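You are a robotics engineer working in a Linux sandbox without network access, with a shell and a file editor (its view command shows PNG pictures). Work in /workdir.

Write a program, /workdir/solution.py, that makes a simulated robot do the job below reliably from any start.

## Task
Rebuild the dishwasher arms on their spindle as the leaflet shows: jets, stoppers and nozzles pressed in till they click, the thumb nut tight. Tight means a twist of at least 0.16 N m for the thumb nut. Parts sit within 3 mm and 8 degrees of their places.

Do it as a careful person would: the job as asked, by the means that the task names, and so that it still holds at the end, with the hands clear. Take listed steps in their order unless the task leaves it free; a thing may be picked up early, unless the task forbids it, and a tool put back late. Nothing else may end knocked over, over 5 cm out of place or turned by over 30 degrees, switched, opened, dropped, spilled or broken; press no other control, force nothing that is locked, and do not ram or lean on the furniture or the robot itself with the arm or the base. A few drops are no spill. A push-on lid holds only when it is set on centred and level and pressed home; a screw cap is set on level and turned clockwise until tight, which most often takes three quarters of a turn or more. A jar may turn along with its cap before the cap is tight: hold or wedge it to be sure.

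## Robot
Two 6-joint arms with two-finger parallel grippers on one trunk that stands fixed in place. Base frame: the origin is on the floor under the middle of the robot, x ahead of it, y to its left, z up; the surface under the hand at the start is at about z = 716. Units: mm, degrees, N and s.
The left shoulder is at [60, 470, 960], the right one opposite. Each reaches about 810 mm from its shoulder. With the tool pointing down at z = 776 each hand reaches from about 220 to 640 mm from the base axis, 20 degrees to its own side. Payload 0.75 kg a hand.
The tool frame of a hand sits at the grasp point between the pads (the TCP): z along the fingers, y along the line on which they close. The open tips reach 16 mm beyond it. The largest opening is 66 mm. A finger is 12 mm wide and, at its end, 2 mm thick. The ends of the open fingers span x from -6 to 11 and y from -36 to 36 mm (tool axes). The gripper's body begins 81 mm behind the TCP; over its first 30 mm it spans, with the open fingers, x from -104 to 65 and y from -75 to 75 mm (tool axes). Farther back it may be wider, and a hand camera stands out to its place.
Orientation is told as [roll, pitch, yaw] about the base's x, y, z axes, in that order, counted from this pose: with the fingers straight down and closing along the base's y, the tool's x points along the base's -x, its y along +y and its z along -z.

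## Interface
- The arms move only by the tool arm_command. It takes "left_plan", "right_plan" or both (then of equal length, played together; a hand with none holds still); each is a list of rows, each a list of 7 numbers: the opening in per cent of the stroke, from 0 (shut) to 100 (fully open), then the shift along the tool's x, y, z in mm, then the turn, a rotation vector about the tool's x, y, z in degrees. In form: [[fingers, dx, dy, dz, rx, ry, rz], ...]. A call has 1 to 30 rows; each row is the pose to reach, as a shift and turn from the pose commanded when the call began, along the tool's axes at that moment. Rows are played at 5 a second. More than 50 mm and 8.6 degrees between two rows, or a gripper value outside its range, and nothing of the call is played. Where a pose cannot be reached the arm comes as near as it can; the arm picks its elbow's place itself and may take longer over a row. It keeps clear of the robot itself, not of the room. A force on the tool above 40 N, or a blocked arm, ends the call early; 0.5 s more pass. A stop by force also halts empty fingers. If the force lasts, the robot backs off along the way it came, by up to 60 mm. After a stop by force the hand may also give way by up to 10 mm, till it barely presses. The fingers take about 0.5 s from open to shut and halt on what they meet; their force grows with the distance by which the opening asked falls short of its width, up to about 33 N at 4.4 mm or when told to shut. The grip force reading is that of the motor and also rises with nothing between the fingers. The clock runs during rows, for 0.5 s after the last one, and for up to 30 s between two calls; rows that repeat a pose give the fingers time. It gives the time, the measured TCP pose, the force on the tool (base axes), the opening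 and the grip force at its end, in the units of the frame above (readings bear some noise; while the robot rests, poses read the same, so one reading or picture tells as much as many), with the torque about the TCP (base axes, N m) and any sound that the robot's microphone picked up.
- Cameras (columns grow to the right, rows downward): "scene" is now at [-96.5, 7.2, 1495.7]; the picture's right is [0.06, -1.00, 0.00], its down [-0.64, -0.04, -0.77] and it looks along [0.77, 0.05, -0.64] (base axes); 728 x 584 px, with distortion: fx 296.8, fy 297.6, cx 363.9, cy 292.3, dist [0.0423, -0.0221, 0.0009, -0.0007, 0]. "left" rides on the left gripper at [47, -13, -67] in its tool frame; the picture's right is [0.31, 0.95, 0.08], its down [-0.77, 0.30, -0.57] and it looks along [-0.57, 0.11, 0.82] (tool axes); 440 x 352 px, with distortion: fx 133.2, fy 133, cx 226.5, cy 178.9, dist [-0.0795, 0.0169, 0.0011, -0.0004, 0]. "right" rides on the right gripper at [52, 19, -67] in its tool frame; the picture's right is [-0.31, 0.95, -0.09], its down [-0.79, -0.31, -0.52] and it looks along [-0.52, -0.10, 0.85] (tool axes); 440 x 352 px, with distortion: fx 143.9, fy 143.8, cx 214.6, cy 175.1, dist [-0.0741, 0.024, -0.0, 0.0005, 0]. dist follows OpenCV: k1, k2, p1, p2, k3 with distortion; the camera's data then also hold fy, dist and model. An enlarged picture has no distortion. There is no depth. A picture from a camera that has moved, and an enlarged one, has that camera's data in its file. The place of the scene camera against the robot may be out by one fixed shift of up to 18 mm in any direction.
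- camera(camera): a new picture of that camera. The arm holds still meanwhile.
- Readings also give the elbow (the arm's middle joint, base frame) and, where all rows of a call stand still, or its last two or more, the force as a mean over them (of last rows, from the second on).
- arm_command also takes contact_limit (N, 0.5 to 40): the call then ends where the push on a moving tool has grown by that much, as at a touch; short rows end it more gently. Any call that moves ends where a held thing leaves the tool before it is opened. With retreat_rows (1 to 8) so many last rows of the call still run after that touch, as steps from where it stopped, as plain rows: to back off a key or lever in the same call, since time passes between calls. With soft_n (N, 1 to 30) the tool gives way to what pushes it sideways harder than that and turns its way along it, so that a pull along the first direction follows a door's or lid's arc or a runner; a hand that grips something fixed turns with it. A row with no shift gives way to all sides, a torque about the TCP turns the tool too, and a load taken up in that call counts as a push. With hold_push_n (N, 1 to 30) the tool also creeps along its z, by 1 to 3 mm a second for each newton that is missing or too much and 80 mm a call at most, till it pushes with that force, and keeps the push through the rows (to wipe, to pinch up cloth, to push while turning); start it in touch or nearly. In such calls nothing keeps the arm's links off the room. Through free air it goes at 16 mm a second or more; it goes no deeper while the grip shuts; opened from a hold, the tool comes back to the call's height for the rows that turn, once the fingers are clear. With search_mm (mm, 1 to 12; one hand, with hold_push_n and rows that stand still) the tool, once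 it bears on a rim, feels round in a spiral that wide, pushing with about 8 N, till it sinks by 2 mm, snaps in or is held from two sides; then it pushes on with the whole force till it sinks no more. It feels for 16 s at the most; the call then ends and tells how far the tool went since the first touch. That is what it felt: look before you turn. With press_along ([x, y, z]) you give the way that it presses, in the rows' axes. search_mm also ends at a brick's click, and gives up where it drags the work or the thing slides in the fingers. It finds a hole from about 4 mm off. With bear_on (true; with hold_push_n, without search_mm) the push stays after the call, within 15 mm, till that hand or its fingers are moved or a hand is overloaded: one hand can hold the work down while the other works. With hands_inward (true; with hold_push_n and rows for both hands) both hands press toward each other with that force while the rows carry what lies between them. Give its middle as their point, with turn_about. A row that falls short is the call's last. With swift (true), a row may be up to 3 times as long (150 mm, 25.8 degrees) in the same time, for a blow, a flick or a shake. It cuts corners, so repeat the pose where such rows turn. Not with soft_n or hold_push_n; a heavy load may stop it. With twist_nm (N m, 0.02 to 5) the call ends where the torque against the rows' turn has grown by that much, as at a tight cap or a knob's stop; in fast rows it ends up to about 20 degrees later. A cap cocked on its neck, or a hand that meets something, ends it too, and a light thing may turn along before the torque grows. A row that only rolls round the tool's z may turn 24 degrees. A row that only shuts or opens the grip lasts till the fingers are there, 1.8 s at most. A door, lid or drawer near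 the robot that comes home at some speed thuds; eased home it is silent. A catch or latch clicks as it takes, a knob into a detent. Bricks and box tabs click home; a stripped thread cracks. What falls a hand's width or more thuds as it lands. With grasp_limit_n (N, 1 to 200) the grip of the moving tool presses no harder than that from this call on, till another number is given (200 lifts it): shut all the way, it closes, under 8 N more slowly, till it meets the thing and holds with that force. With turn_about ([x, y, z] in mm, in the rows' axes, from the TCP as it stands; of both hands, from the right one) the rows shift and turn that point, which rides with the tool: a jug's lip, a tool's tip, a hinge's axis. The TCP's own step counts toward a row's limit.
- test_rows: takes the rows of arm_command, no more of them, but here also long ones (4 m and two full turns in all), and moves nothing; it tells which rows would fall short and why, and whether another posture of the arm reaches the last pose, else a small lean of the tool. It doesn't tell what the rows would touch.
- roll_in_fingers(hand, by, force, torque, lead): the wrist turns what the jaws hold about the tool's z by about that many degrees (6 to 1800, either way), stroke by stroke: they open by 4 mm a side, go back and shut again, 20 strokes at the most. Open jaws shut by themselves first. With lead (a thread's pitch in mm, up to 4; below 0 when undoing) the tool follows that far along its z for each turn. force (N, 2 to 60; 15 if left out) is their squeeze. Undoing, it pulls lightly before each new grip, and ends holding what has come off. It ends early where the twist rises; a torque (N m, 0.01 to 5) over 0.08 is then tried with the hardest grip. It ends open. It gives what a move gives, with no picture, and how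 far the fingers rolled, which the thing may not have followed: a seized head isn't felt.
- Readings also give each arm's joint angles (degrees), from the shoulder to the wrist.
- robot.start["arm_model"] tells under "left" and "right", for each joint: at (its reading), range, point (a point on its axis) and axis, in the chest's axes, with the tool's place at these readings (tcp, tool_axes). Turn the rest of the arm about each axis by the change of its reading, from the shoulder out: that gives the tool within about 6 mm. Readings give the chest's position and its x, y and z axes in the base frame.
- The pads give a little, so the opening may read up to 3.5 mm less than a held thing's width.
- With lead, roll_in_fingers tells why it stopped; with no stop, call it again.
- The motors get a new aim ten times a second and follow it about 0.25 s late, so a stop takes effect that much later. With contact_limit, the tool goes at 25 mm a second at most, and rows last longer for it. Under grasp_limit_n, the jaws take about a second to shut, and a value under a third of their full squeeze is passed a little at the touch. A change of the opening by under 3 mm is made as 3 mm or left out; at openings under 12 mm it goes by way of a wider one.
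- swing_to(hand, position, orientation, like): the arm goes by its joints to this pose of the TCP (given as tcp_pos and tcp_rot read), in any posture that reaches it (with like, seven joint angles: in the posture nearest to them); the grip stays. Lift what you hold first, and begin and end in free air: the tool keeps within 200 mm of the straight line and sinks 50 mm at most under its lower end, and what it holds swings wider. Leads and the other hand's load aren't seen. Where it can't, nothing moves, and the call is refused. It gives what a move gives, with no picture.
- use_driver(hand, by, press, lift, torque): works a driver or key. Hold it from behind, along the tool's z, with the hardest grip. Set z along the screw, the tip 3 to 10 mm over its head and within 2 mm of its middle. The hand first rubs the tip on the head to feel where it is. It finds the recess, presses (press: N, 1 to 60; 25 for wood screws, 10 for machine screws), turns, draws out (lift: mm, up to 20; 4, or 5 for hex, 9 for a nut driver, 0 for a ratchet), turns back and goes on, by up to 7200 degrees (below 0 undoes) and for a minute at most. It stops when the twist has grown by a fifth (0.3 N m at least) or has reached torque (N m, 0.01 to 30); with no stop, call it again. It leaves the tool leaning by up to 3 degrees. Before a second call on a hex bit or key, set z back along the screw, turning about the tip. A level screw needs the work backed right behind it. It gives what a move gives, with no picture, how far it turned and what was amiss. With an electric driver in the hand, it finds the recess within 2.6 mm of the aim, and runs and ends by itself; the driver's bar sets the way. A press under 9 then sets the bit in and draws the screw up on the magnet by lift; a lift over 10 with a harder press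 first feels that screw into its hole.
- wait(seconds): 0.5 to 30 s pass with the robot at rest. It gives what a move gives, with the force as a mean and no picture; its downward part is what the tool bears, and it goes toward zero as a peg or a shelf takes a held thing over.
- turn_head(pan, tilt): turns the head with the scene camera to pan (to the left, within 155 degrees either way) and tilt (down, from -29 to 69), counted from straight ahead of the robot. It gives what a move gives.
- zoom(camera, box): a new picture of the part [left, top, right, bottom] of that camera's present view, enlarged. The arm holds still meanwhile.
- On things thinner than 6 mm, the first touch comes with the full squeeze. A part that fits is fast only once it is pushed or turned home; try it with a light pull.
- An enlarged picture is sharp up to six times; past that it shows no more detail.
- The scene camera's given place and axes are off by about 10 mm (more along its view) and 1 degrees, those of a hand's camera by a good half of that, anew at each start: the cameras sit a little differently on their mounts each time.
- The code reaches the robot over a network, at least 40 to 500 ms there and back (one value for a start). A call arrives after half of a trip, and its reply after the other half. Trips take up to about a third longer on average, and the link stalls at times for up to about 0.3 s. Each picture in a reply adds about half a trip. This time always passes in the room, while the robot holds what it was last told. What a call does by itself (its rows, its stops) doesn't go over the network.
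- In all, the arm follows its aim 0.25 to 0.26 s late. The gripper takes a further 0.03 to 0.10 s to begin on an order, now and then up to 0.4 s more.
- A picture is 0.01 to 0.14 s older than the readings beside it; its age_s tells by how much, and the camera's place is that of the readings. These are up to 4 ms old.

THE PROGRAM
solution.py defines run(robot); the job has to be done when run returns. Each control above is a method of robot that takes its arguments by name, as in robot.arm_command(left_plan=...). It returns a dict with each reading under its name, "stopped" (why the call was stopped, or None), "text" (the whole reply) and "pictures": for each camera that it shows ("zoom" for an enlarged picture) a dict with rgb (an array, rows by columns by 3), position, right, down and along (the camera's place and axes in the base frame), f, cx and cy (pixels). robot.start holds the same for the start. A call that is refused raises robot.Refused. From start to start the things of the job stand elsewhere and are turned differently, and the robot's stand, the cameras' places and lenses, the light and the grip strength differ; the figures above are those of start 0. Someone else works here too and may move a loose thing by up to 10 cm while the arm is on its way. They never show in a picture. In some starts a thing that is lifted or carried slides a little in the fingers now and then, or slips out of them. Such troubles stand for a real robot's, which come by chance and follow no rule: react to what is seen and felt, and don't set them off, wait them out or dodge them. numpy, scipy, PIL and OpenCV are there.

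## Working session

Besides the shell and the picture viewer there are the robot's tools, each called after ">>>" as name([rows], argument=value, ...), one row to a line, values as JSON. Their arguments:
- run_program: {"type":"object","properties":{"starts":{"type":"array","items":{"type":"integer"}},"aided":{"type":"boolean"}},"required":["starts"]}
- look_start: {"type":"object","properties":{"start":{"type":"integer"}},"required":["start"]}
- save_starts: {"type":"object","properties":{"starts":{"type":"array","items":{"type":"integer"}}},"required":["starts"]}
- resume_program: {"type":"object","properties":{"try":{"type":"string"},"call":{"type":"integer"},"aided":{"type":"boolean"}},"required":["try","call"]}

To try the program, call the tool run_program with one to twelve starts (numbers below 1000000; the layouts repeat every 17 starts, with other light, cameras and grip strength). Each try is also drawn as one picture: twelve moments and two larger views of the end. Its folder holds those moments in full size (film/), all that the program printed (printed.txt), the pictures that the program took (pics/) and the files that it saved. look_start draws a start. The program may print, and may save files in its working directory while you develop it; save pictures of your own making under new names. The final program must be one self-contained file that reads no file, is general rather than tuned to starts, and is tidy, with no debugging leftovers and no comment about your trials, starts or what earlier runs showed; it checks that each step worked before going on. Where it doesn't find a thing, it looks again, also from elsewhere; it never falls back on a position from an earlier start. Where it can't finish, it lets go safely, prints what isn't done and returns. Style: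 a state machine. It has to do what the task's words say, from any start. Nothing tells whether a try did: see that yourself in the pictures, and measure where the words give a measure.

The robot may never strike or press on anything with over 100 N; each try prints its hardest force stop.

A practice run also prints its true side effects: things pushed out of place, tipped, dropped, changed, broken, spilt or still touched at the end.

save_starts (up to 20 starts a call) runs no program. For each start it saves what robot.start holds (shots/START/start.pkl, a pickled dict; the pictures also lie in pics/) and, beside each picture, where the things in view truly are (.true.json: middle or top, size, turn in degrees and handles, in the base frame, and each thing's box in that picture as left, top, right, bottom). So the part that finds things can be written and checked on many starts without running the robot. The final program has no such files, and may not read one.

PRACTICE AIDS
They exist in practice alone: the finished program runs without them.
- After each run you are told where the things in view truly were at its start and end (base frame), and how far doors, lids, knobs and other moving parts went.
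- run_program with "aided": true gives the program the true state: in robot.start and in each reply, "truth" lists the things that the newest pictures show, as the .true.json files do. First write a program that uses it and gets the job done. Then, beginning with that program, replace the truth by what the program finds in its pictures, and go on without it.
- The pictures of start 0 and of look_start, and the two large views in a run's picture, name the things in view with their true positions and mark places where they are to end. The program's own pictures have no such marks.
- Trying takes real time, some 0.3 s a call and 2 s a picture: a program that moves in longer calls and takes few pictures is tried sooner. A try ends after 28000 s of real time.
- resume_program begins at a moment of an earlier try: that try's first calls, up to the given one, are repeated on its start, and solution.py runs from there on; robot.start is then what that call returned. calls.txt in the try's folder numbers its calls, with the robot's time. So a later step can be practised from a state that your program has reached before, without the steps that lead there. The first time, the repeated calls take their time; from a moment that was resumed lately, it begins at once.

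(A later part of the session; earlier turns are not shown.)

>>> run_program(starts=[5100,23801,77709,140015,250006,333307,480103,512217,640007,777776,850010,999985])

```text
start 5100: the program ran to its end; ended at 2369 s after 1812 calls; force stops 0; side effects: none; picture: runs/059_start5100/film.png
truly, at the start (base frame, mm): thrust washer middle [644.0, 125.0, 719.0], turned -57.0 degrees; wash arm middle [578.0, -95.0, 729.0], turned -99.0 degrees; spacer bush middle [511.0, 129.0, 724.0], turned -75.0 degrees; rinse arm middle [655.0, -119.0, 726.0], turned -96.0 degrees; wash jet middle [449.0, -437.0, 733.0], turned -52.0 degrees; wash jet middle [468.0, -397.0, 733.0], turned 75.0 degrees; wash jet middle [409.0, -418.0, 733.0], turned 62.0 degrees; wash jet middle [432.0, 196.0, 733.0], turned -122.0 degrees; wash jet middle [459.0, 139.0, 733.0], turned -38.0 degrees; wash jet middle [474.0, 181.0, 733.0], turned -157.0 degrees; clean-out stopper middle [375.0, 170.0, 733.0], turned 126.0 degrees; clean-out stopper middle [389.0, 211.0, 733.0], turned -65.0 degrees; rinse nozzle middle [368.0, -398.0, 733.0], turned 20.0 degrees; rinse nozzle middle [387.0, -359.0, 733.0], turned -50.0 degrees; rinse nozzle middle [417.0, 155.0, 733.0], turned -90.0 degrees; rinse nozzle middle [427.0, -378.0, 733.0], turned -61.0 degrees
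truly, at the end (base frame, mm): thrust washer middle [496.0, -120.0, 754.0], turned -164.0 degrees; wash arm middle [496.0, -121.0, 770.0], turned -87.0 degrees; spacer bush middle [496.0, -121.0, 791.0], turned -146.0 degrees; rinse arm middle [497.0, -120.0, 809.0], turned -88.0 degrees; wash jet middle [502.0, -255.0, 778.0], turned -24.0 degrees; wash jet middle [498.0, -176.0, 778.0], turned 123.0 degrees; wash jet middle [500.0, -216.0, 778.0], turned 98.0 degrees; wash jet middle [490.0, 14.0, 778.0], turned 178.0 degrees; wash jet middle [494.0, -66.0, 778.0], turned -73.0 degrees; wash jet middle [492.0, -26.0, 778.0], turned 178.0 degrees; clean-out stopper middle [488.0, 53.0, 778.0], turned 81.0 degrees; clean-out stopper middle [504.0, -294.0, 778.0], turned -113.0 degrees; rinse nozzle middle [502.0, -260.0, 816.0], turned 38.0 degrees; rinse nozzle middle [494.0, -45.0, 816.0], turned -53.0 degrees; rinse nozzle middle [491.0, 20.0, 816.0], turned -77.0 degrees; rinse nozzle middle [499.0, -195.0, 816.0], turned -42.0 degrees
The spray arms are rebuilt.

start 23801: the program ran to its end; ended at 2267 s after 1912 calls; force stops 1, the hardest at 44 N; side effects: none; picture: runs/059_start23801/film.png
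truly, at the start (base frame, mm): thrust washer middle [511.0, 231.0, 723.0], turned -70.0 degrees; wash arm middle [538.0, -88.0, 733.0], turned -73.0 degrees; spacer bush middle [569.0, 195.0, 728.0], turned -101.0 degrees; rinse arm middle [612.0, -88.0, 730.0], turned -84.0 degrees; wash jet middle [317.0, 130.0, 737.0], turned -48.0 degrees; wash jet middle [336.0, -385.0, 737.0], turned 130.0 degrees; wash jet middle [346.0, 164.0, 737.0], turned -126.0 degrees; wash jet middle [352.0, -426.0, 737.0], turned -171.0 degrees; wash jet middle [375.0, 198.0, 737.0], turned 43.0 degrees; wash jet middle [409.0, 170.0, 737.0], turned -74.0 degrees; clean-out stopper middle [419.0, -352.0, 737.0], turned -22.0 degrees; clean-out stopper middle [435.0, -392.0, 737.0], turned 76.0 degrees; rinse nozzle middle [351.0, 101.0, 737.0], turned 58.0 degrees; rinse nozzle middle [380.0, 136.0, 737.0], turned 24.0 degrees; rinse nozzle middle [377.0, -368.0, 737.0], turned -78.0 degrees; rinse nozzle middle [394.0, -409.0, 737.0], turned -51.0 degrees
truly, at the end (base frame, mm): thrust washer middle [468.0, -95.0, 758.0], turned -134.0 degrees; wash arm middle [468.0, -95.0, 774.0], turned -87.0 degrees; spacer bush middle [468.0, -95.0, 795.0], turned -165.0 degrees; rinse arm middle [468.0, -95.0, 813.0], turned -87.0 degrees; wash jet middle [471.0, -150.0, 782.0], turned -67.0 degrees; wash jet middle [476.0, -230.0, 782.0], turned -137.0 degrees; wash jet middle [465.0, -40.0, 782.0], turned -151.0 degrees; wash jet middle [474.0, -190.0, 782.0], turned -71.0 degrees; wash jet middle [460.0, 40.0, 782.0], turned 32.0 degrees; wash jet middle [463.0, 0.0, 782.0], turned -80.0 degrees; clean-out stopper middle [478.0, -269.0, 782.0], turned 71.0 degrees; clean-out stopper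 middle [458.0, 79.0, 782.0], turned 180.0 degrees; rinse nozzle middle [464.0, -20.0, 820.0], turned 40.0 degrees; rinse nozzle middle [460.0, 45.0, 821.0], turned 26.0 degrees; rinse nozzle middle [477.0, -235.0, 820.0], turned -44.0 degrees; rinse nozzle middle [473.0, -170.0, 820.0], turned -5.0 degrees
The spray arms are rebuilt.

start 77709: the program ran to its end; ended at 2619 s after 2077 calls; force stops 1, the hardest at 40 N; side effects: none; picture: runs/059_start77709/film.png
truly, at the start (base frame, mm): thrust washer middle [486.0, 52.0, 723.0], turned -82.0 degrees; wash arm middle [608.0, -208.0, 733.0], turned -92.0 degrees; spacer bush middle [647.0, 81.0, 728.0], turned -67.0 degrees; rinse arm middle [545.0, -173.0, 730.0], turned -96.0 degrees; wash jet middle [344.0, 122.0, 737.0], turned 115.0 degrees; wash jet middle [361.0, 81.0, 737.0], turned -139.0 degrees; wash jet middle [386.0, 139.0, 737.0], turned -62.0 degrees; wash jet middle [403.0, 98.0, 737.0], turned 23.0 degrees; wash jet middle [427.0, 156.0, 737.0], turned 4.0 degrees; wash jet middle [363.0, -438.0, 737.0], turned -83.0 degrees; clean-out stopper middle [393.0, -404.0, 737.0], turned -67.0 degrees; clean-out stopper middle [426.0, -433.0, 737.0], turned -170.0 degrees; rinse nozzle middle [444.0, 115.0, 737.0], turned -142.0 degrees; rinse nozzle middle [367.0, -501.0, 737.0], turned -173.0 degrees; rinse nozzle middle [334.0, -472.0, 737.0], turned 155.0 degrees; rinse nozzle middle [397.0, -467.0, 737.0], turned 88.0 degrees
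truly, at the end (base frame, mm): thrust washer middle [465.0, -179.0, 758.0], turned -165.0 degrees; wash arm middle [465.0, -179.0, 774.0], turned -94.0 degrees; spacer bush middle [465.0, -179.0, 795.0], turned 132.0 degrees; rinse arm middle [464.0, -179.0, 813.0], turned -95.0 degrees; wash jet middle [469.0, -124.0, 782.0], turned 106.0 degrees; wash jet middle [458.0, -274.0, 782.0], turned -171.0 degrees; wash jet middle [472.0, -85.0, 782.0], turned -97.0 degrees; wash jet middle [461.0, -234.0, 782.0], turned 8.0 degrees; wash jet middle [475.0, -45.0, 782.0], turned -45.0 degrees; wash jet middle [455.0, -314.0, 782.0], turned -51.0 degrees; clean-out stopper middle [452.0, -353.0, 782.0], turned 11.0 degrees; clean-out stopper middle [477.0, -6.0, 782.0], turned -139.0 degrees; rinse nozzle middle [476.0, -40.0, 820.0], turned 160.0 degrees; rinse nozzle middle [471.0, -104.0, 820.0], turned -125.0 degrees; rinse nozzle middle [452.0, -319.0, 820.0], turned 176.0 degrees; rinse nozzle middle [457.0, -254.0, 820.0], turned 104.0 degrees
The spray arms are rebuilt.

start 140015: the program ran to its end; ended at 1228 s after 996 calls; force stops 0; side effects: none; picture: runs/059_start140015/film.png
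truly, at the start (base frame, mm): thrust washer middle [454.0, 146.0, 721.0], turned -95.0 degrees; wash arm middle [485.0, -97.0, 731.0], turned -98.0 degrees; spacer bush middle [498.0, 132.0, 726.0], turned -100.0 degrees; rinse arm middle [564.0, -71.0, 728.0], turned -87.0 degrees; wash jet middle [391.0, -395.0, 736.0], turned 18.0 degrees; wash jet middle [329.0, -386.0, 735.0], turned -37.0 degrees; wash jet middle [365.0, -360.0, 735.0], turned 51.0 degrees; wash jet middle [253.0, 200.0, 735.0], turned -162.0 degrees; wash jet middle [343.0, 201.0, 735.0], turned -170.0 degrees; wash jet middle [344.0, 157.0, 735.0], turned 165.0 degrees; clean-out stopper middle [401.0, -333.0, 735.0], turned -142.0 degrees; clean-out stopper middle [427.0, -368.0, 735.0], turned -79.0 degrees; rinse nozzle middle [299.0, 157.0, 735.0], turned -39.0 degrees; rinse nozzle middle [298.0, 201.0, 735.0], turned -145.0 degrees; rinse nozzle middle [355.0, -422.0, 735.0], turned -76.0 degrees; rinse nozzle middle [254.0, 156.0, 735.0], turned 106.0 degrees
truly, at the end (base frame, mm): thrust washer middle [408.0, -97.0, 756.0], turned -161.0 degrees; wash arm middle [408.0, -97.0, 772.0], turned 94.0 degrees; spacer bush middle [498.0, 132.0, 726.0], turned -100.0 degrees; rinse arm middle [564.0, -71.0, 728.0], turned -87.0 degrees; wash jet middle [412.0, -152.0, 780.0], turned -151.0 degrees; wash jet middle [418.0, -232.0, 780.0], turned 20.0 degrees; wash jet middle [415.0, -192.0, 780.0], turned -148.0 degrees; wash jet middle [248.0, 201.0, 735.0], turned -161.0 degrees; wash jet middle [401.0, -2.0, 780.0], turned -165.0 degrees; wash jet middle [404.0, -42.0, 780.0], turned 161.0 degrees; clean-out stopper middle [588.0, -515.0, 729.0], turned -67.0 degrees; clean-out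 stopper middle [312.0, -71.0, 735.0], turned -8.0 degrees; rinse nozzle middle [294.0, 159.0, 735.0], turned -38.0 degrees; rinse nozzle middle [293.0, 203.0, 735.0], turned -144.0 degrees; rinse nozzle middle [537.0, -515.0, 729.0], turned -79.0 degrees; rinse nozzle middle [249.0, 158.0, 735.0], turned 108.0 degrees
Not done: 1 x jet not fitted, 2 x stopper not fitted, 1 x spacer bush not fitted, 1 x rinse arm not fitted, 4 x nozzle not fitted, 1 x thumb nut not fitted, the wash arm is not in line, a rack is not back in its place. Last trouble: no jet is in sight.

start 250006: the program ran to its end; ended at 2525 s after 2061 calls; force stops 0; side effects: none; picture: runs/059_start250006/film.png
truly, at the start (base frame, mm): thrust washer middle [538.0, 94.0, 719.0], turned -45.0 degrees; wash arm middle [547.0, -131.0, 729.0], turned -99.0 degrees; spacer bush middle [606.0, -435.0, 724.0], turned -110.0 degrees; rinse arm middle [606.0, -173.0, 726.0], turned -90.0 degrees; wash jet middle [377.0, 208.0, 733.0], turned 19.0 degrees; wash jet middle [463.0, 157.0, 733.0], turned 154.0 degrees; wash jet middle [422.0, 204.0, 733.0], turned -2.0 degrees; wash jet middle [418.0, 161.0, 733.0], turned -38.0 degrees; wash jet middle [467.0, 201.0, 733.0], turned -10.0 degrees; wash jet middle [440.0, -425.0, 733.0], turned -88.0 degrees; clean-out stopper middle [484.0, -433.0, 733.0], turned -84.0 degrees; clean-out stopper middle [477.0, -476.0, 733.0], turned 140.0 degrees; rinse nozzle middle [396.0, -418.0, 733.0], turned 116.0 degrees; rinse nozzle middle [388.0, -461.0, 733.0], turned 104.0 degrees; rinse nozzle middle [374.0, 164.0, 733.0], turned -43.0 degrees; rinse nozzle middle [433.0, -469.0, 733.0], turned -46.0 degrees
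truly, at the end (base frame, mm): thrust washer middle [481.0, -140.0, 754.0], turned -165.0 degrees; wash arm middle [480.0, -140.0, 770.0], turned -93.0 degrees; spacer bush middle [480.0, -140.0, 791.0], turned -92.0 degrees; rinse arm middle [480.0, -140.0, 809.0], turned -93.0 degrees; wash jet middle [487.0, -5.0, 778.0], turned 32.0 degrees; wash jet middle [476.0, -235.0, 778.0], turned 107.0 degrees; wash jet middle [485.0, -45.0, 778.0], turned -49.0 degrees; wash jet middle [478.0, -195.0, 778.0], turned -34.0 degrees; wash jet middle [483.0, -85.0, 778.0], turned -75.0 degrees; wash jet middle [474.0, -275.0, 778.0], turned 11.0 degrees; clean-out stopper middle [489.0, 34.0, 778.0], turned 61.0 degrees; clean-out stopper middle [472.0, -313.0, 778.0], turned -81.0 degrees; rinse nozzle middle [473.0, -280.0, 816.0], turned 143.0 degrees; rinse nozzle middle [477.0, -215.0, 816.0], turned 153.0 degrees; rinse nozzle middle [487.0, 0.0, 816.0], turned -12.0 degrees; rinse nozzle middle [484.0, -65.0, 816.0], turned 1.0 degrees
The spray arms are rebuilt.

start 333307: the program ran to its end; ended at 2325 s after 2030 calls; force stops 0; side effects: none; picture: runs/059_start333307/film.png
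truly, at the start (base frame, mm): thrust washer middle [601.0, 76.0, 725.0], turned -73.0 degrees; wash arm middle [614.0, -158.0, 735.0], turned -86.0 degrees; spacer bush middle [580.0, -470.0, 730.0], turned -95.0 degrees; rinse arm middle [550.0, -150.0, 732.0], turned -83.0 degrees; wash jet middle [294.0, -455.0, 739.0], turned 38.0 degrees; wash jet middle [382.0, -438.0, 739.0], turned -3.0 degrees; wash jet middle [338.0, -447.0, 739.0], turned -111.0 degrees; wash jet middle [391.0, -481.0, 739.0], turned 2.0 degrees; wash jet middle [348.0, 39.0, 740.0], turned 108.0 degrees; wash jet middle [370.0, 76.0, 739.0], turned 134.0 degrees; clean-out stopper middle [448.0, 31.0, 739.0], turned -2.0 degrees; clean-out stopper middle [425.0, -7.0, 739.0], turned 12.0 degrees; rinse nozzle middle [346.0, -490.0, 739.0], turned 42.0 degrees; rinse nozzle middle [386.0, 16.0, 739.0], turned 109.0 degrees; rinse nozzle middle [409.0, 53.0, 739.0], turned -161.0 degrees; rinse nozzle middle [302.0, -499.0, 739.0], turned -103.0 degrees
truly, at the end (base frame, mm): thrust washer middle [466.0, -156.0, 760.0], turned -164.0 degrees; wash arm middle [466.0, -156.0, 776.0], turned -92.0 degrees; spacer bush middle [466.0, -156.0, 797.0], turned -67.0 degrees; rinse arm middle [466.0, -156.0, 815.0], turned -92.0 degrees; wash jet middle [463.0, -251.0, 784.0], turned 86.0 degrees; wash jet middle [469.0, -101.0, 784.0], turned 53.0 degrees; wash jet middle [464.0, -211.0, 784.0], turned -51.0 degrees; wash jet middle [461.0, -291.0, 784.0], turned 28.0 degrees; wash jet middle [472.0, -21.0, 784.0], turned -82.0 degrees; wash jet middle [470.0, -61.0, 784.0], turned -53.0 degrees; clean-out stopper middle [459.0, -330.0, 784.0], turned 157.0 degrees; clean-out stopper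 middle [473.0, 18.0, 784.0], turned -172.0 degrees; rinse nozzle middle [463.0, -231.0, 823.0], turned 76.0 degrees; rinse nozzle middle [470.0, -16.0, 822.0], turned 57.0 degrees; rinse nozzle middle [468.0, -81.0, 822.0], turned 143.0 degrees; rinse nozzle middle [461.0, -296.0, 822.0], turned -76.0 degrees
The spray arms are rebuilt.

start 480103: the program ran to its end; ended at 2740 s after 2000 calls; force stops 0; side effects: none; picture: runs/059_start480103/film.png
truly, at the start (base frame, mm): thrust washer middle [578.0, 67.0, 719.0], turned -78.0 degrees; wash arm middle [558.0, -159.0, 729.0], turned -97.0 degrees; spacer bush middle [576.0, 162.0, 724.0], turned -103.0 degrees; rinse arm middle [622.0, -165.0, 726.0], turned -92.0 degrees; wash jet middle [456.0, -482.0, 733.0], turned -44.0 degrees; wash jet middle [441.0, 67.0, 733.0], turned 58.0 degrees; wash jet middle [395.0, -467.0, 733.0], turned -11.0 degrees; wash jet middle [423.0, 107.0, 733.0], turned 128.0 degrees; wash jet middle [506.0, 143.0, 733.0], turned -11.0 degrees; wash jet middle [523.0, 103.0, 733.0], turned 15.0 degrees; clean-out stopper middle [473.0, -421.0, 733.0], turned -99.0 degrees; clean-out stopper middle [495.0, -459.0, 733.0], turned -68.0 degrees; rinse nozzle middle [434.0, -444.0, 733.0], turned 64.0 degrees; rinse nozzle middle [417.0, -505.0, 733.0], turned -24.0 degrees; rinse nozzle middle [482.0, 85.0, 733.0], turned -4.0 degrees; rinse nozzle middle [465.0, 125.0, 733.0], turned 57.0 degrees
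truly, at the end (base frame, mm): thrust washer middle [461.0, -159.0, 754.0], turned 162.0 degrees; wash arm middle [460.0, -159.0, 770.0], turned -92.0 degrees; spacer bush middle [460.0, -159.0, 791.0], turned -173.0 degrees; rinse arm middle [461.0, -159.0, 809.0], turned -91.0 degrees; wash jet middle [456.0, -254.0, 778.0], turned 112.0 degrees; wash jet middle [458.0, -214.0, 778.0], turned 32.0 degrees; wash jet middle [455.0, -294.0, 778.0], turned 51.0 degrees; wash jet middle [465.0, -64.0, 778.0], turned 92.0 degrees; wash jet middle [466.0, -24.0, 778.0], turned -27.0 degrees; wash jet middle [463.0, -104.0, 778.0], turned -30.0 degrees; clean-out stopper middle [453.0, -333.0, 778.0], turned -16.0 degrees; clean-out stopper middle [468.0, 15.0, 778.0], turned 21.0 degrees; rinse nozzle middle [457.0, -299.0, 816.0], turned 96.0 degrees; rinse nozzle middle [459.0, -234.0, 816.0], turned 25.0 degrees; rinse nozzle middle [463.0, -84.0, 816.0], turned -79.0 degrees; rinse nozzle middle [464.0, -19.0, 816.0], turned 52.0 degrees
The spray arms are rebuilt.

start 512217: the program ran to its end; ended at 2005 s after 1430 calls; force stops 0; side effects: none; picture: runs/059_start512217/film.png
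truly, at the start (base frame, mm): thrust washer middle [584.0, 70.0, 722.0], turned -121.0 degrees; wash arm middle [558.0, -155.0, 732.0], turned -99.0 degrees; spacer bush middle [546.0, -498.0, 727.0], turned -104.0 degrees; rinse arm middle [616.0, -195.0, 729.0], turned -101.0 degrees; wash jet middle [476.0, -460.0, 736.0], turned 2.0 degrees; wash jet middle [508.0, -429.0, 736.0], turned -130.0 degrees; wash jet middle [384.0, 132.0, 736.0], turned -61.0 degrees; wash jet middle [476.0, -397.0, 736.0], turned -72.0 degrees; wash jet middle [413.0, -396.0, 736.0], turned -67.0 degrees; wash jet middle [418.0, 79.0, 736.0], turned -62.0 degrees; clean-out stopper middle [330.0, 100.0, 736.0], turned -150.0 degrees; clean-out stopper middle [341.0, 143.0, 736.0], turned -82.0 degrees; rinse nozzle middle [444.0, -365.0, 736.0], turned 8.0 degrees; rinse nozzle middle [428.0, 122.0, 736.0], turned 123.0 degrees; rinse nozzle middle [374.0, 89.0, 736.0], turned 118.0 degrees; rinse nozzle middle [445.0, -428.0, 736.0], turned 102.0 degrees
truly, at the end (base frame, mm): thrust washer middle [467.0, -168.0, 757.0], turned 140.0 degrees; wash arm middle [467.0, -168.0, 773.0], turned -101.0 degrees; spacer bush middle [468.0, -168.0, 794.0], turned -63.0 degrees; rinse arm middle [467.0, -168.0, 812.0], turned -100.0 degrees; wash jet middle [441.0, -301.0, 781.0], turned 17.0 degrees; wash jet middle [449.0, -261.0, 781.0], turned -99.0 degrees; wash jet middle [493.0, -36.0, 781.0], turned -120.0 degrees; wash jet middle [457.0, -222.0, 781.0], turned 2.0 degrees; wash jet middle [478.0, -114.0, 781.0], turned -41.0 degrees; wash jet middle [486.0, -75.0, 781.0], turned -90.0 degrees; clean-out stopper middle [434.0, -339.0, 781.0], turned 99.0 degrees; clean-out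 stopper middle [501.0, 2.0, 781.0], turned -116.0 degrees; rinse nozzle middle [431.0, -364.0, 736.0], turned 7.0 degrees; rinse nozzle middle [369.0, 284.0, 730.0], turned 128.0 degrees; rinse nozzle middle [344.0, 332.0, 730.0], turned 143.0 degrees; rinse nozzle middle [443.0, -306.0, 819.0], turned 121.0 degrees
Not done: 3 x nozzle not fitted, 1 x thumb nut not fitted, the wash arm is not in line, the rinse arm is not in line. Last trouble: there is no way to grip the nozzle.

start 640007: the program ran to its end; ended at 2099 s after 1864 calls; force stops 0; side effects: none; picture: runs/059_start640007/film.png
truly, at the start (base frame, mm): thrust washer middle [505.0, 87.0, 729.0], turned -58.0 degrees; wash arm middle [560.0, -130.0, 739.0], turned -89.0 degrees; spacer bush middle [599.0, -393.0, 734.0], turned -67.0 degrees; rinse arm middle [618.0, -163.0, 736.0], turned -95.0 degrees; wash jet middle [364.0, 161.0, 743.0], turned -26.0 degrees; wash jet middle [440.0, -420.0, 743.0], turned 57.0 degrees; wash jet middle [301.0, 159.0, 743.0], turned 62.0 degrees; wash jet middle [481.0, -403.0, 743.0], turned -135.0 degrees; wash jet middle [506.0, -345.0, 743.0], turned 57.0 degrees; wash jet middle [332.0, 129.0, 743.0], turned 118.0 degrees; clean-out stopper middle [364.0, 224.0, 743.0], turned -102.0 degrees; clean-out stopper middle [395.0, 193.0, 743.0], turned -50.0 degrees; rinse nozzle middle [464.0, -362.0, 743.0], turned 23.0 degrees; rinse nozzle middle [333.0, 192.0, 743.0], turned -117.0 degrees; rinse nozzle middle [523.0, -386.0, 743.0], turned 172.0 degrees; rinse nozzle middle [423.0, -380.0, 743.0], turned 35.0 degrees
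truly, at the end (base frame, mm): thrust washer middle [475.0, -126.0, 764.0], turned 153.0 degrees; wash arm middle [474.0, -126.0, 780.0], turned -88.0 degrees; spacer bush middle [474.0, -126.0, 801.0], turned -47.0 degrees; rinse arm middle [475.0, -126.0, 819.0], turned -88.0 degrees; wash jet middle [469.0, 9.0, 788.0], turned 42.0 degrees; wash jet middle [480.0, -260.0, 788.0], turned 76.0 degrees; wash jet middle [472.0, -71.0, 788.0], turned 127.0 degrees; wash jet middle [478.0, -221.0, 788.0], turned -89.0 degrees; wash jet middle [477.0, -181.0, 788.0], turned -175.0 degrees; wash jet middle [471.0, -31.0, 788.0], turned -149.0 degrees; clean-out stopper middle [481.0, -299.0, 788.0], turned -23.0 degrees; clean-out stopper middle [467.0, 48.0, 788.0], turned 37.0 degrees; rinse nozzle middle [472.0, -51.0, 826.0], turned 54.0 degrees; rinse nozzle middle [469.0, 14.0, 826.0], turned -65.0 degrees; rinse nozzle middle [481.0, -266.0, 826.0], turned -167.0 degrees; rinse nozzle middle [478.0, -201.0, 826.0], turned 55.0 degrees
The spray arms are rebuilt.

start 777776: the program ran to its end; ended at 1996 s after 1935 calls; force stops 1, the hardest at 40 N; side effects: none; picture: runs/059_start777776/film.png
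truly, at the start (base frame, mm): thrust washer middle [572.0, 31.0, 720.0], turned -99.0 degrees; wash arm middle [476.0, -194.0, 730.0], turned -103.0 degrees; spacer bush middle [508.0, -506.0, 725.0], turned -67.0 degrees; rinse arm middle [543.0, -221.0, 727.0], turned -97.0 degrees; wash jet middle [371.0, -504.0, 735.0], turned -48.0 degrees; wash jet middle [311.0, 66.0, 734.0], turned 91.0 degrees; wash jet middle [374.0, 75.0, 734.0], turned 36.0 degrees; wash jet middle [337.0, -533.0, 734.0], turned 29.0 degrees; wash jet middle [410.0, 49.0, 734.0], turned -1.0 degrees; wash jet middle [384.0, 13.0, 734.0], turned -85.0 degrees; clean-out stopper middle [377.0, -441.0, 734.0], turned -55.0 degrees; clean-out stopper middle [405.0, -474.0, 734.0], turned 82.0 degrees; rinse nozzle middle [309.0, -500.0, 734.0], turned -146.0 degrees; rinse nozzle middle [348.0, 40.0, 734.0], turned 58.0 degrees; rinse nozzle middle [343.0, -470.0, 734.0], turned -15.0 degrees; rinse nozzle middle [337.0, 102.0, 734.0], turned 69.0 degrees
truly, at the end (base frame, mm): thrust washer middle [405.0, -186.0, 755.0], turned 146.0 degrees; wash arm middle [406.0, -186.0, 771.0], turned -98.0 degrees; spacer bush middle [405.0, -186.0, 792.0], turned -31.0 degrees; rinse arm middle [406.0, -186.0, 810.0], turned -98.0 degrees; wash jet middle [393.0, -280.0, 779.0], turned 18.0 degrees; wash jet middle [419.0, -92.0, 779.0], turned 66.0 degrees; wash jet middle [424.0, -52.0, 779.0], turned 27.0 degrees; wash jet middle [388.0, -320.0, 779.0], turned 75.0 degrees; wash jet middle [413.0, -132.0, 779.0], turned -33.0 degrees; wash jet middle [398.0, -241.0, 779.0], turned -92.0 degrees; clean-out stopper middle [382.0, -359.0, 779.0], turned 11.0 degrees; clean-out stopper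 middle [429.0, -14.0, 779.0], turned 131.0 degrees; rinse nozzle middle [387.0, -324.0, 817.0], turned -112.0 degrees; rinse nozzle middle [416.0, -111.0, 817.0], turned 56.0 degrees; rinse nozzle middle [396.0, -260.0, 817.0], turned -16.0 degrees; rinse nozzle middle [424.0, -47.0, 817.0], turned 57.0 degrees
The spray arms are rebuilt.

start 850010: the program ran to its end; ended at 2020 s after 1854 calls; force stops 0; side effects: none; picture: runs/059_start850010/film.png
truly, at the start (base frame, mm): thrust washer middle [570.0, 127.0, 718.0], turned -110.0 degrees; wash arm middle [539.0, -183.0, 728.0], turned -98.0 degrees; spacer bush middle [639.0, 159.0, 723.0], turned -133.0 degrees; rinse arm middle [607.0, -141.0, 725.0], turned -98.0 degrees; wash jet middle [386.0, -429.0, 732.0], turned -123.0 degrees; wash jet middle [365.0, 169.0, 732.0], turned -152.0 degrees; wash jet middle [418.0, -397.0, 732.0], turned 134.0 degrees; wash jet middle [323.0, 154.0, 732.0], turned 1.0 degrees; wash jet middle [408.0, 184.0, 732.0], turned -144.0 degrees; wash jet middle [422.0, 142.0, 732.0], turned -1.0 degrees; clean-out stopper middle [419.0, -334.0, 732.0], turned -14.0 degrees; clean-out stopper middle [450.0, -365.0, 732.0], turned 158.0 degrees; rinse nozzle middle [380.0, 127.0, 732.0], turned 143.0 degrees; rinse nozzle middle [387.0, -366.0, 732.0], turned -70.0 degrees; rinse nozzle middle [337.0, 112.0, 732.0], turned -153.0 degrees; rinse nozzle middle [355.0, -397.0, 732.0], turned 89.0 degrees
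truly, at the end (base frame, mm): thrust washer middle [457.0, -156.0, 753.0], turned 154.0 degrees; wash arm middle [457.0, -157.0, 769.0], turned -93.0 degrees; spacer bush middle [457.0, -157.0, 790.0], turned 137.0 degrees; rinse arm middle [458.0, -157.0, 808.0], turned -94.0 degrees; wash jet middle [451.0, -292.0, 777.0], turned -72.0 degrees; wash jet middle [462.0, -62.0, 777.0], turned 158.0 degrees; wash jet middle [453.0, -252.0, 777.0], turned -126.0 degrees; wash jet middle [460.0, -102.0, 777.0], turned -45.0 degrees; wash jet middle [463.0, -22.0, 777.0], turned -134.0 degrees; wash jet middle [455.0, -212.0, 777.0], turned -21.0 degrees; clean-out stopper middle [465.0, 17.0, 777.0], turned 57.0 degrees; clean-out stopper middle [450.0, -331.0, 777.0], turned -135.0 degrees; rinse nozzle middle [466.0, -17.0, 815.0], turned 139.0 degrees; rinse nozzle middle [449.0, -296.0, 815.0], turned -60.0 degrees; rinse nozzle middle [462.0, -82.0, 815.0], turned -157.0 degrees; rinse nozzle middle [453.0, -232.0, 815.0], turned 122.0 degrees
The spray arms are rebuilt.

start 999985: the program ran to its end; ended at 1933 s after 1766 calls; force stops 0; side effects: none; picture: runs/059_start999985/film.png
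truly, at the start (base frame, mm): thrust washer middle [521.0, 99.0, 719.0], turned -126.0 degrees; wash arm middle [582.0, -232.0, 729.0], turned -101.0 degrees; spacer bush middle [412.0, -476.0, 724.0], turned -108.0 degrees; rinse arm middle [518.0, -191.0, 726.0], turned -94.0 degrees; wash jet middle [387.0, 45.0, 733.0], turned 177.0 degrees; wash jet middle [282.0, -485.0, 733.0], turned 130.0 degrees; wash jet middle [343.0, 36.0, 733.0], turned 54.0 degrees; wash jet middle [334.0, 79.0, 733.0], turned -94.0 degrees; wash jet middle [378.0, 88.0, 733.0], turned 115.0 degrees; wash jet middle [364.0, -449.0, 733.0], turned -78.0 degrees; clean-out stopper middle [422.0, 98.0, 733.0], turned 171.0 degrees; clean-out stopper middle [431.0, 55.0, 733.0], turned -87.0 degrees; rinse nozzle middle [347.0, -409.0, 733.0], turned -150.0 degrees; rinse nozzle middle [306.0, -427.0, 733.0], turned -75.0 degrees; rinse nozzle middle [323.0, -467.0, 733.0], turned 83.0 degrees; rinse nozzle middle [264.0, -445.0, 733.0], turned -15.0 degrees
truly, at the end (base frame, mm): thrust washer middle [447.0, -196.0, 754.0], turned 131.0 degrees; wash arm middle [448.0, -196.0, 770.0], turned -97.0 degrees; spacer bush middle [448.0, -196.0, 791.0], turned -81.0 degrees; rinse arm middle [447.0, -196.0, 809.0], turned 83.0 degrees; wash jet middle [465.0, -62.0, 778.0], turned -89.0 degrees; wash jet middle [430.0, -330.0, 778.0], turned 150.0 degrees; wash jet middle [455.0, -141.0, 778.0], turned -173.0 degrees; wash jet middle [441.0, -251.0, 778.0], turned 31.0 degrees; wash jet middle [460.0, -102.0, 778.0], turned -133.0 degrees; wash jet middle [436.0, -290.0, 778.0], turned -37.0 degrees; clean-out stopper middle [425.0, -369.0, 778.0], turned -87.0 degrees; clean-out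 stopper middle [470.0, -23.0, 778.0], turned 24.0 degrees; rinse nozzle middle [466.0, -57.0, 816.0], turned -159.0 degrees; rinse nozzle middle [457.0, -121.0, 816.0], turned -44.0 degrees; rinse nozzle middle [429.0, -334.0, 816.0], turned 102.0 degrees; rinse nozzle middle [438.0, -270.0, 816.0], turned 3.0 degrees
The spray arms are rebuilt.
```

```bash
cd /workdir; ls; ls dev; ls -d */059* 2>/dev/null | head -20; wc -l src/*
```

```text
__pycache__
dev
pics
runs
shots
solution.py
src
start0
aim.py
an1.py
an2.py
at.py
base0.py
build.sh
clr.py
crop.py
data.py
debug.py
ed.py
feas.py
fin.py
jd.py
jd2.py
jumps.py
kin0.py
lg
lib.py
lint.py
mont.py
off.py
off1.py
off2.py
off3.py
off4.py
off5.py
off6.py
ortho0.py
ov
pic.py
pl.py
pr.py
pre1.py
reach.py
reach2.py
reach3.py
rel.py
replay.py
resume.sh
rp.py
rub.py
sid.py
sm
snap.py
st.py
st2.py
st3.py
stray.py
t1.py
t10.py
t11.py
t12.py
t13.py
t14.py
t15.py
t16.py
t17.py
t2.py
t3.py
t4.py
t5.py
t6.py
t7.py
t8.py
t9.py
tr.py
u.py
variant.py
x1.py
x10.py
x11.py
x12.py
x13.py
x14.py
x15.py
x16.py
x17.py
x18.py
x19.py
x2.py
x20.py
x21.py
x22.py
x3.py
x4.py
x5.py
x6.py
x7.py
x8.py
x9.py
x90.py
xv.py
runs/059_start140015
runs/059_start23801
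runs/059_start250006
runs/059_start333307
runs/059_start480103
runs/059_start5100
runs/059_start512217
runs/059_start640007
runs/059_start77709
runs/059_start777776
runs/059_start850010
runs/059_start999985
    97 src/a_geom.py
   175 src/b_solids.py
    81 src/c_kit.py
   120 src/d_belief.py
   185 src/e_view.py
   112 src/f_chart.py
   205 src/g_bench.py
   282 src/h_hand.py
   275 src/i_plan.py
   281 src/j_moves.py
   523 src/k_job.py
  2336 total
```

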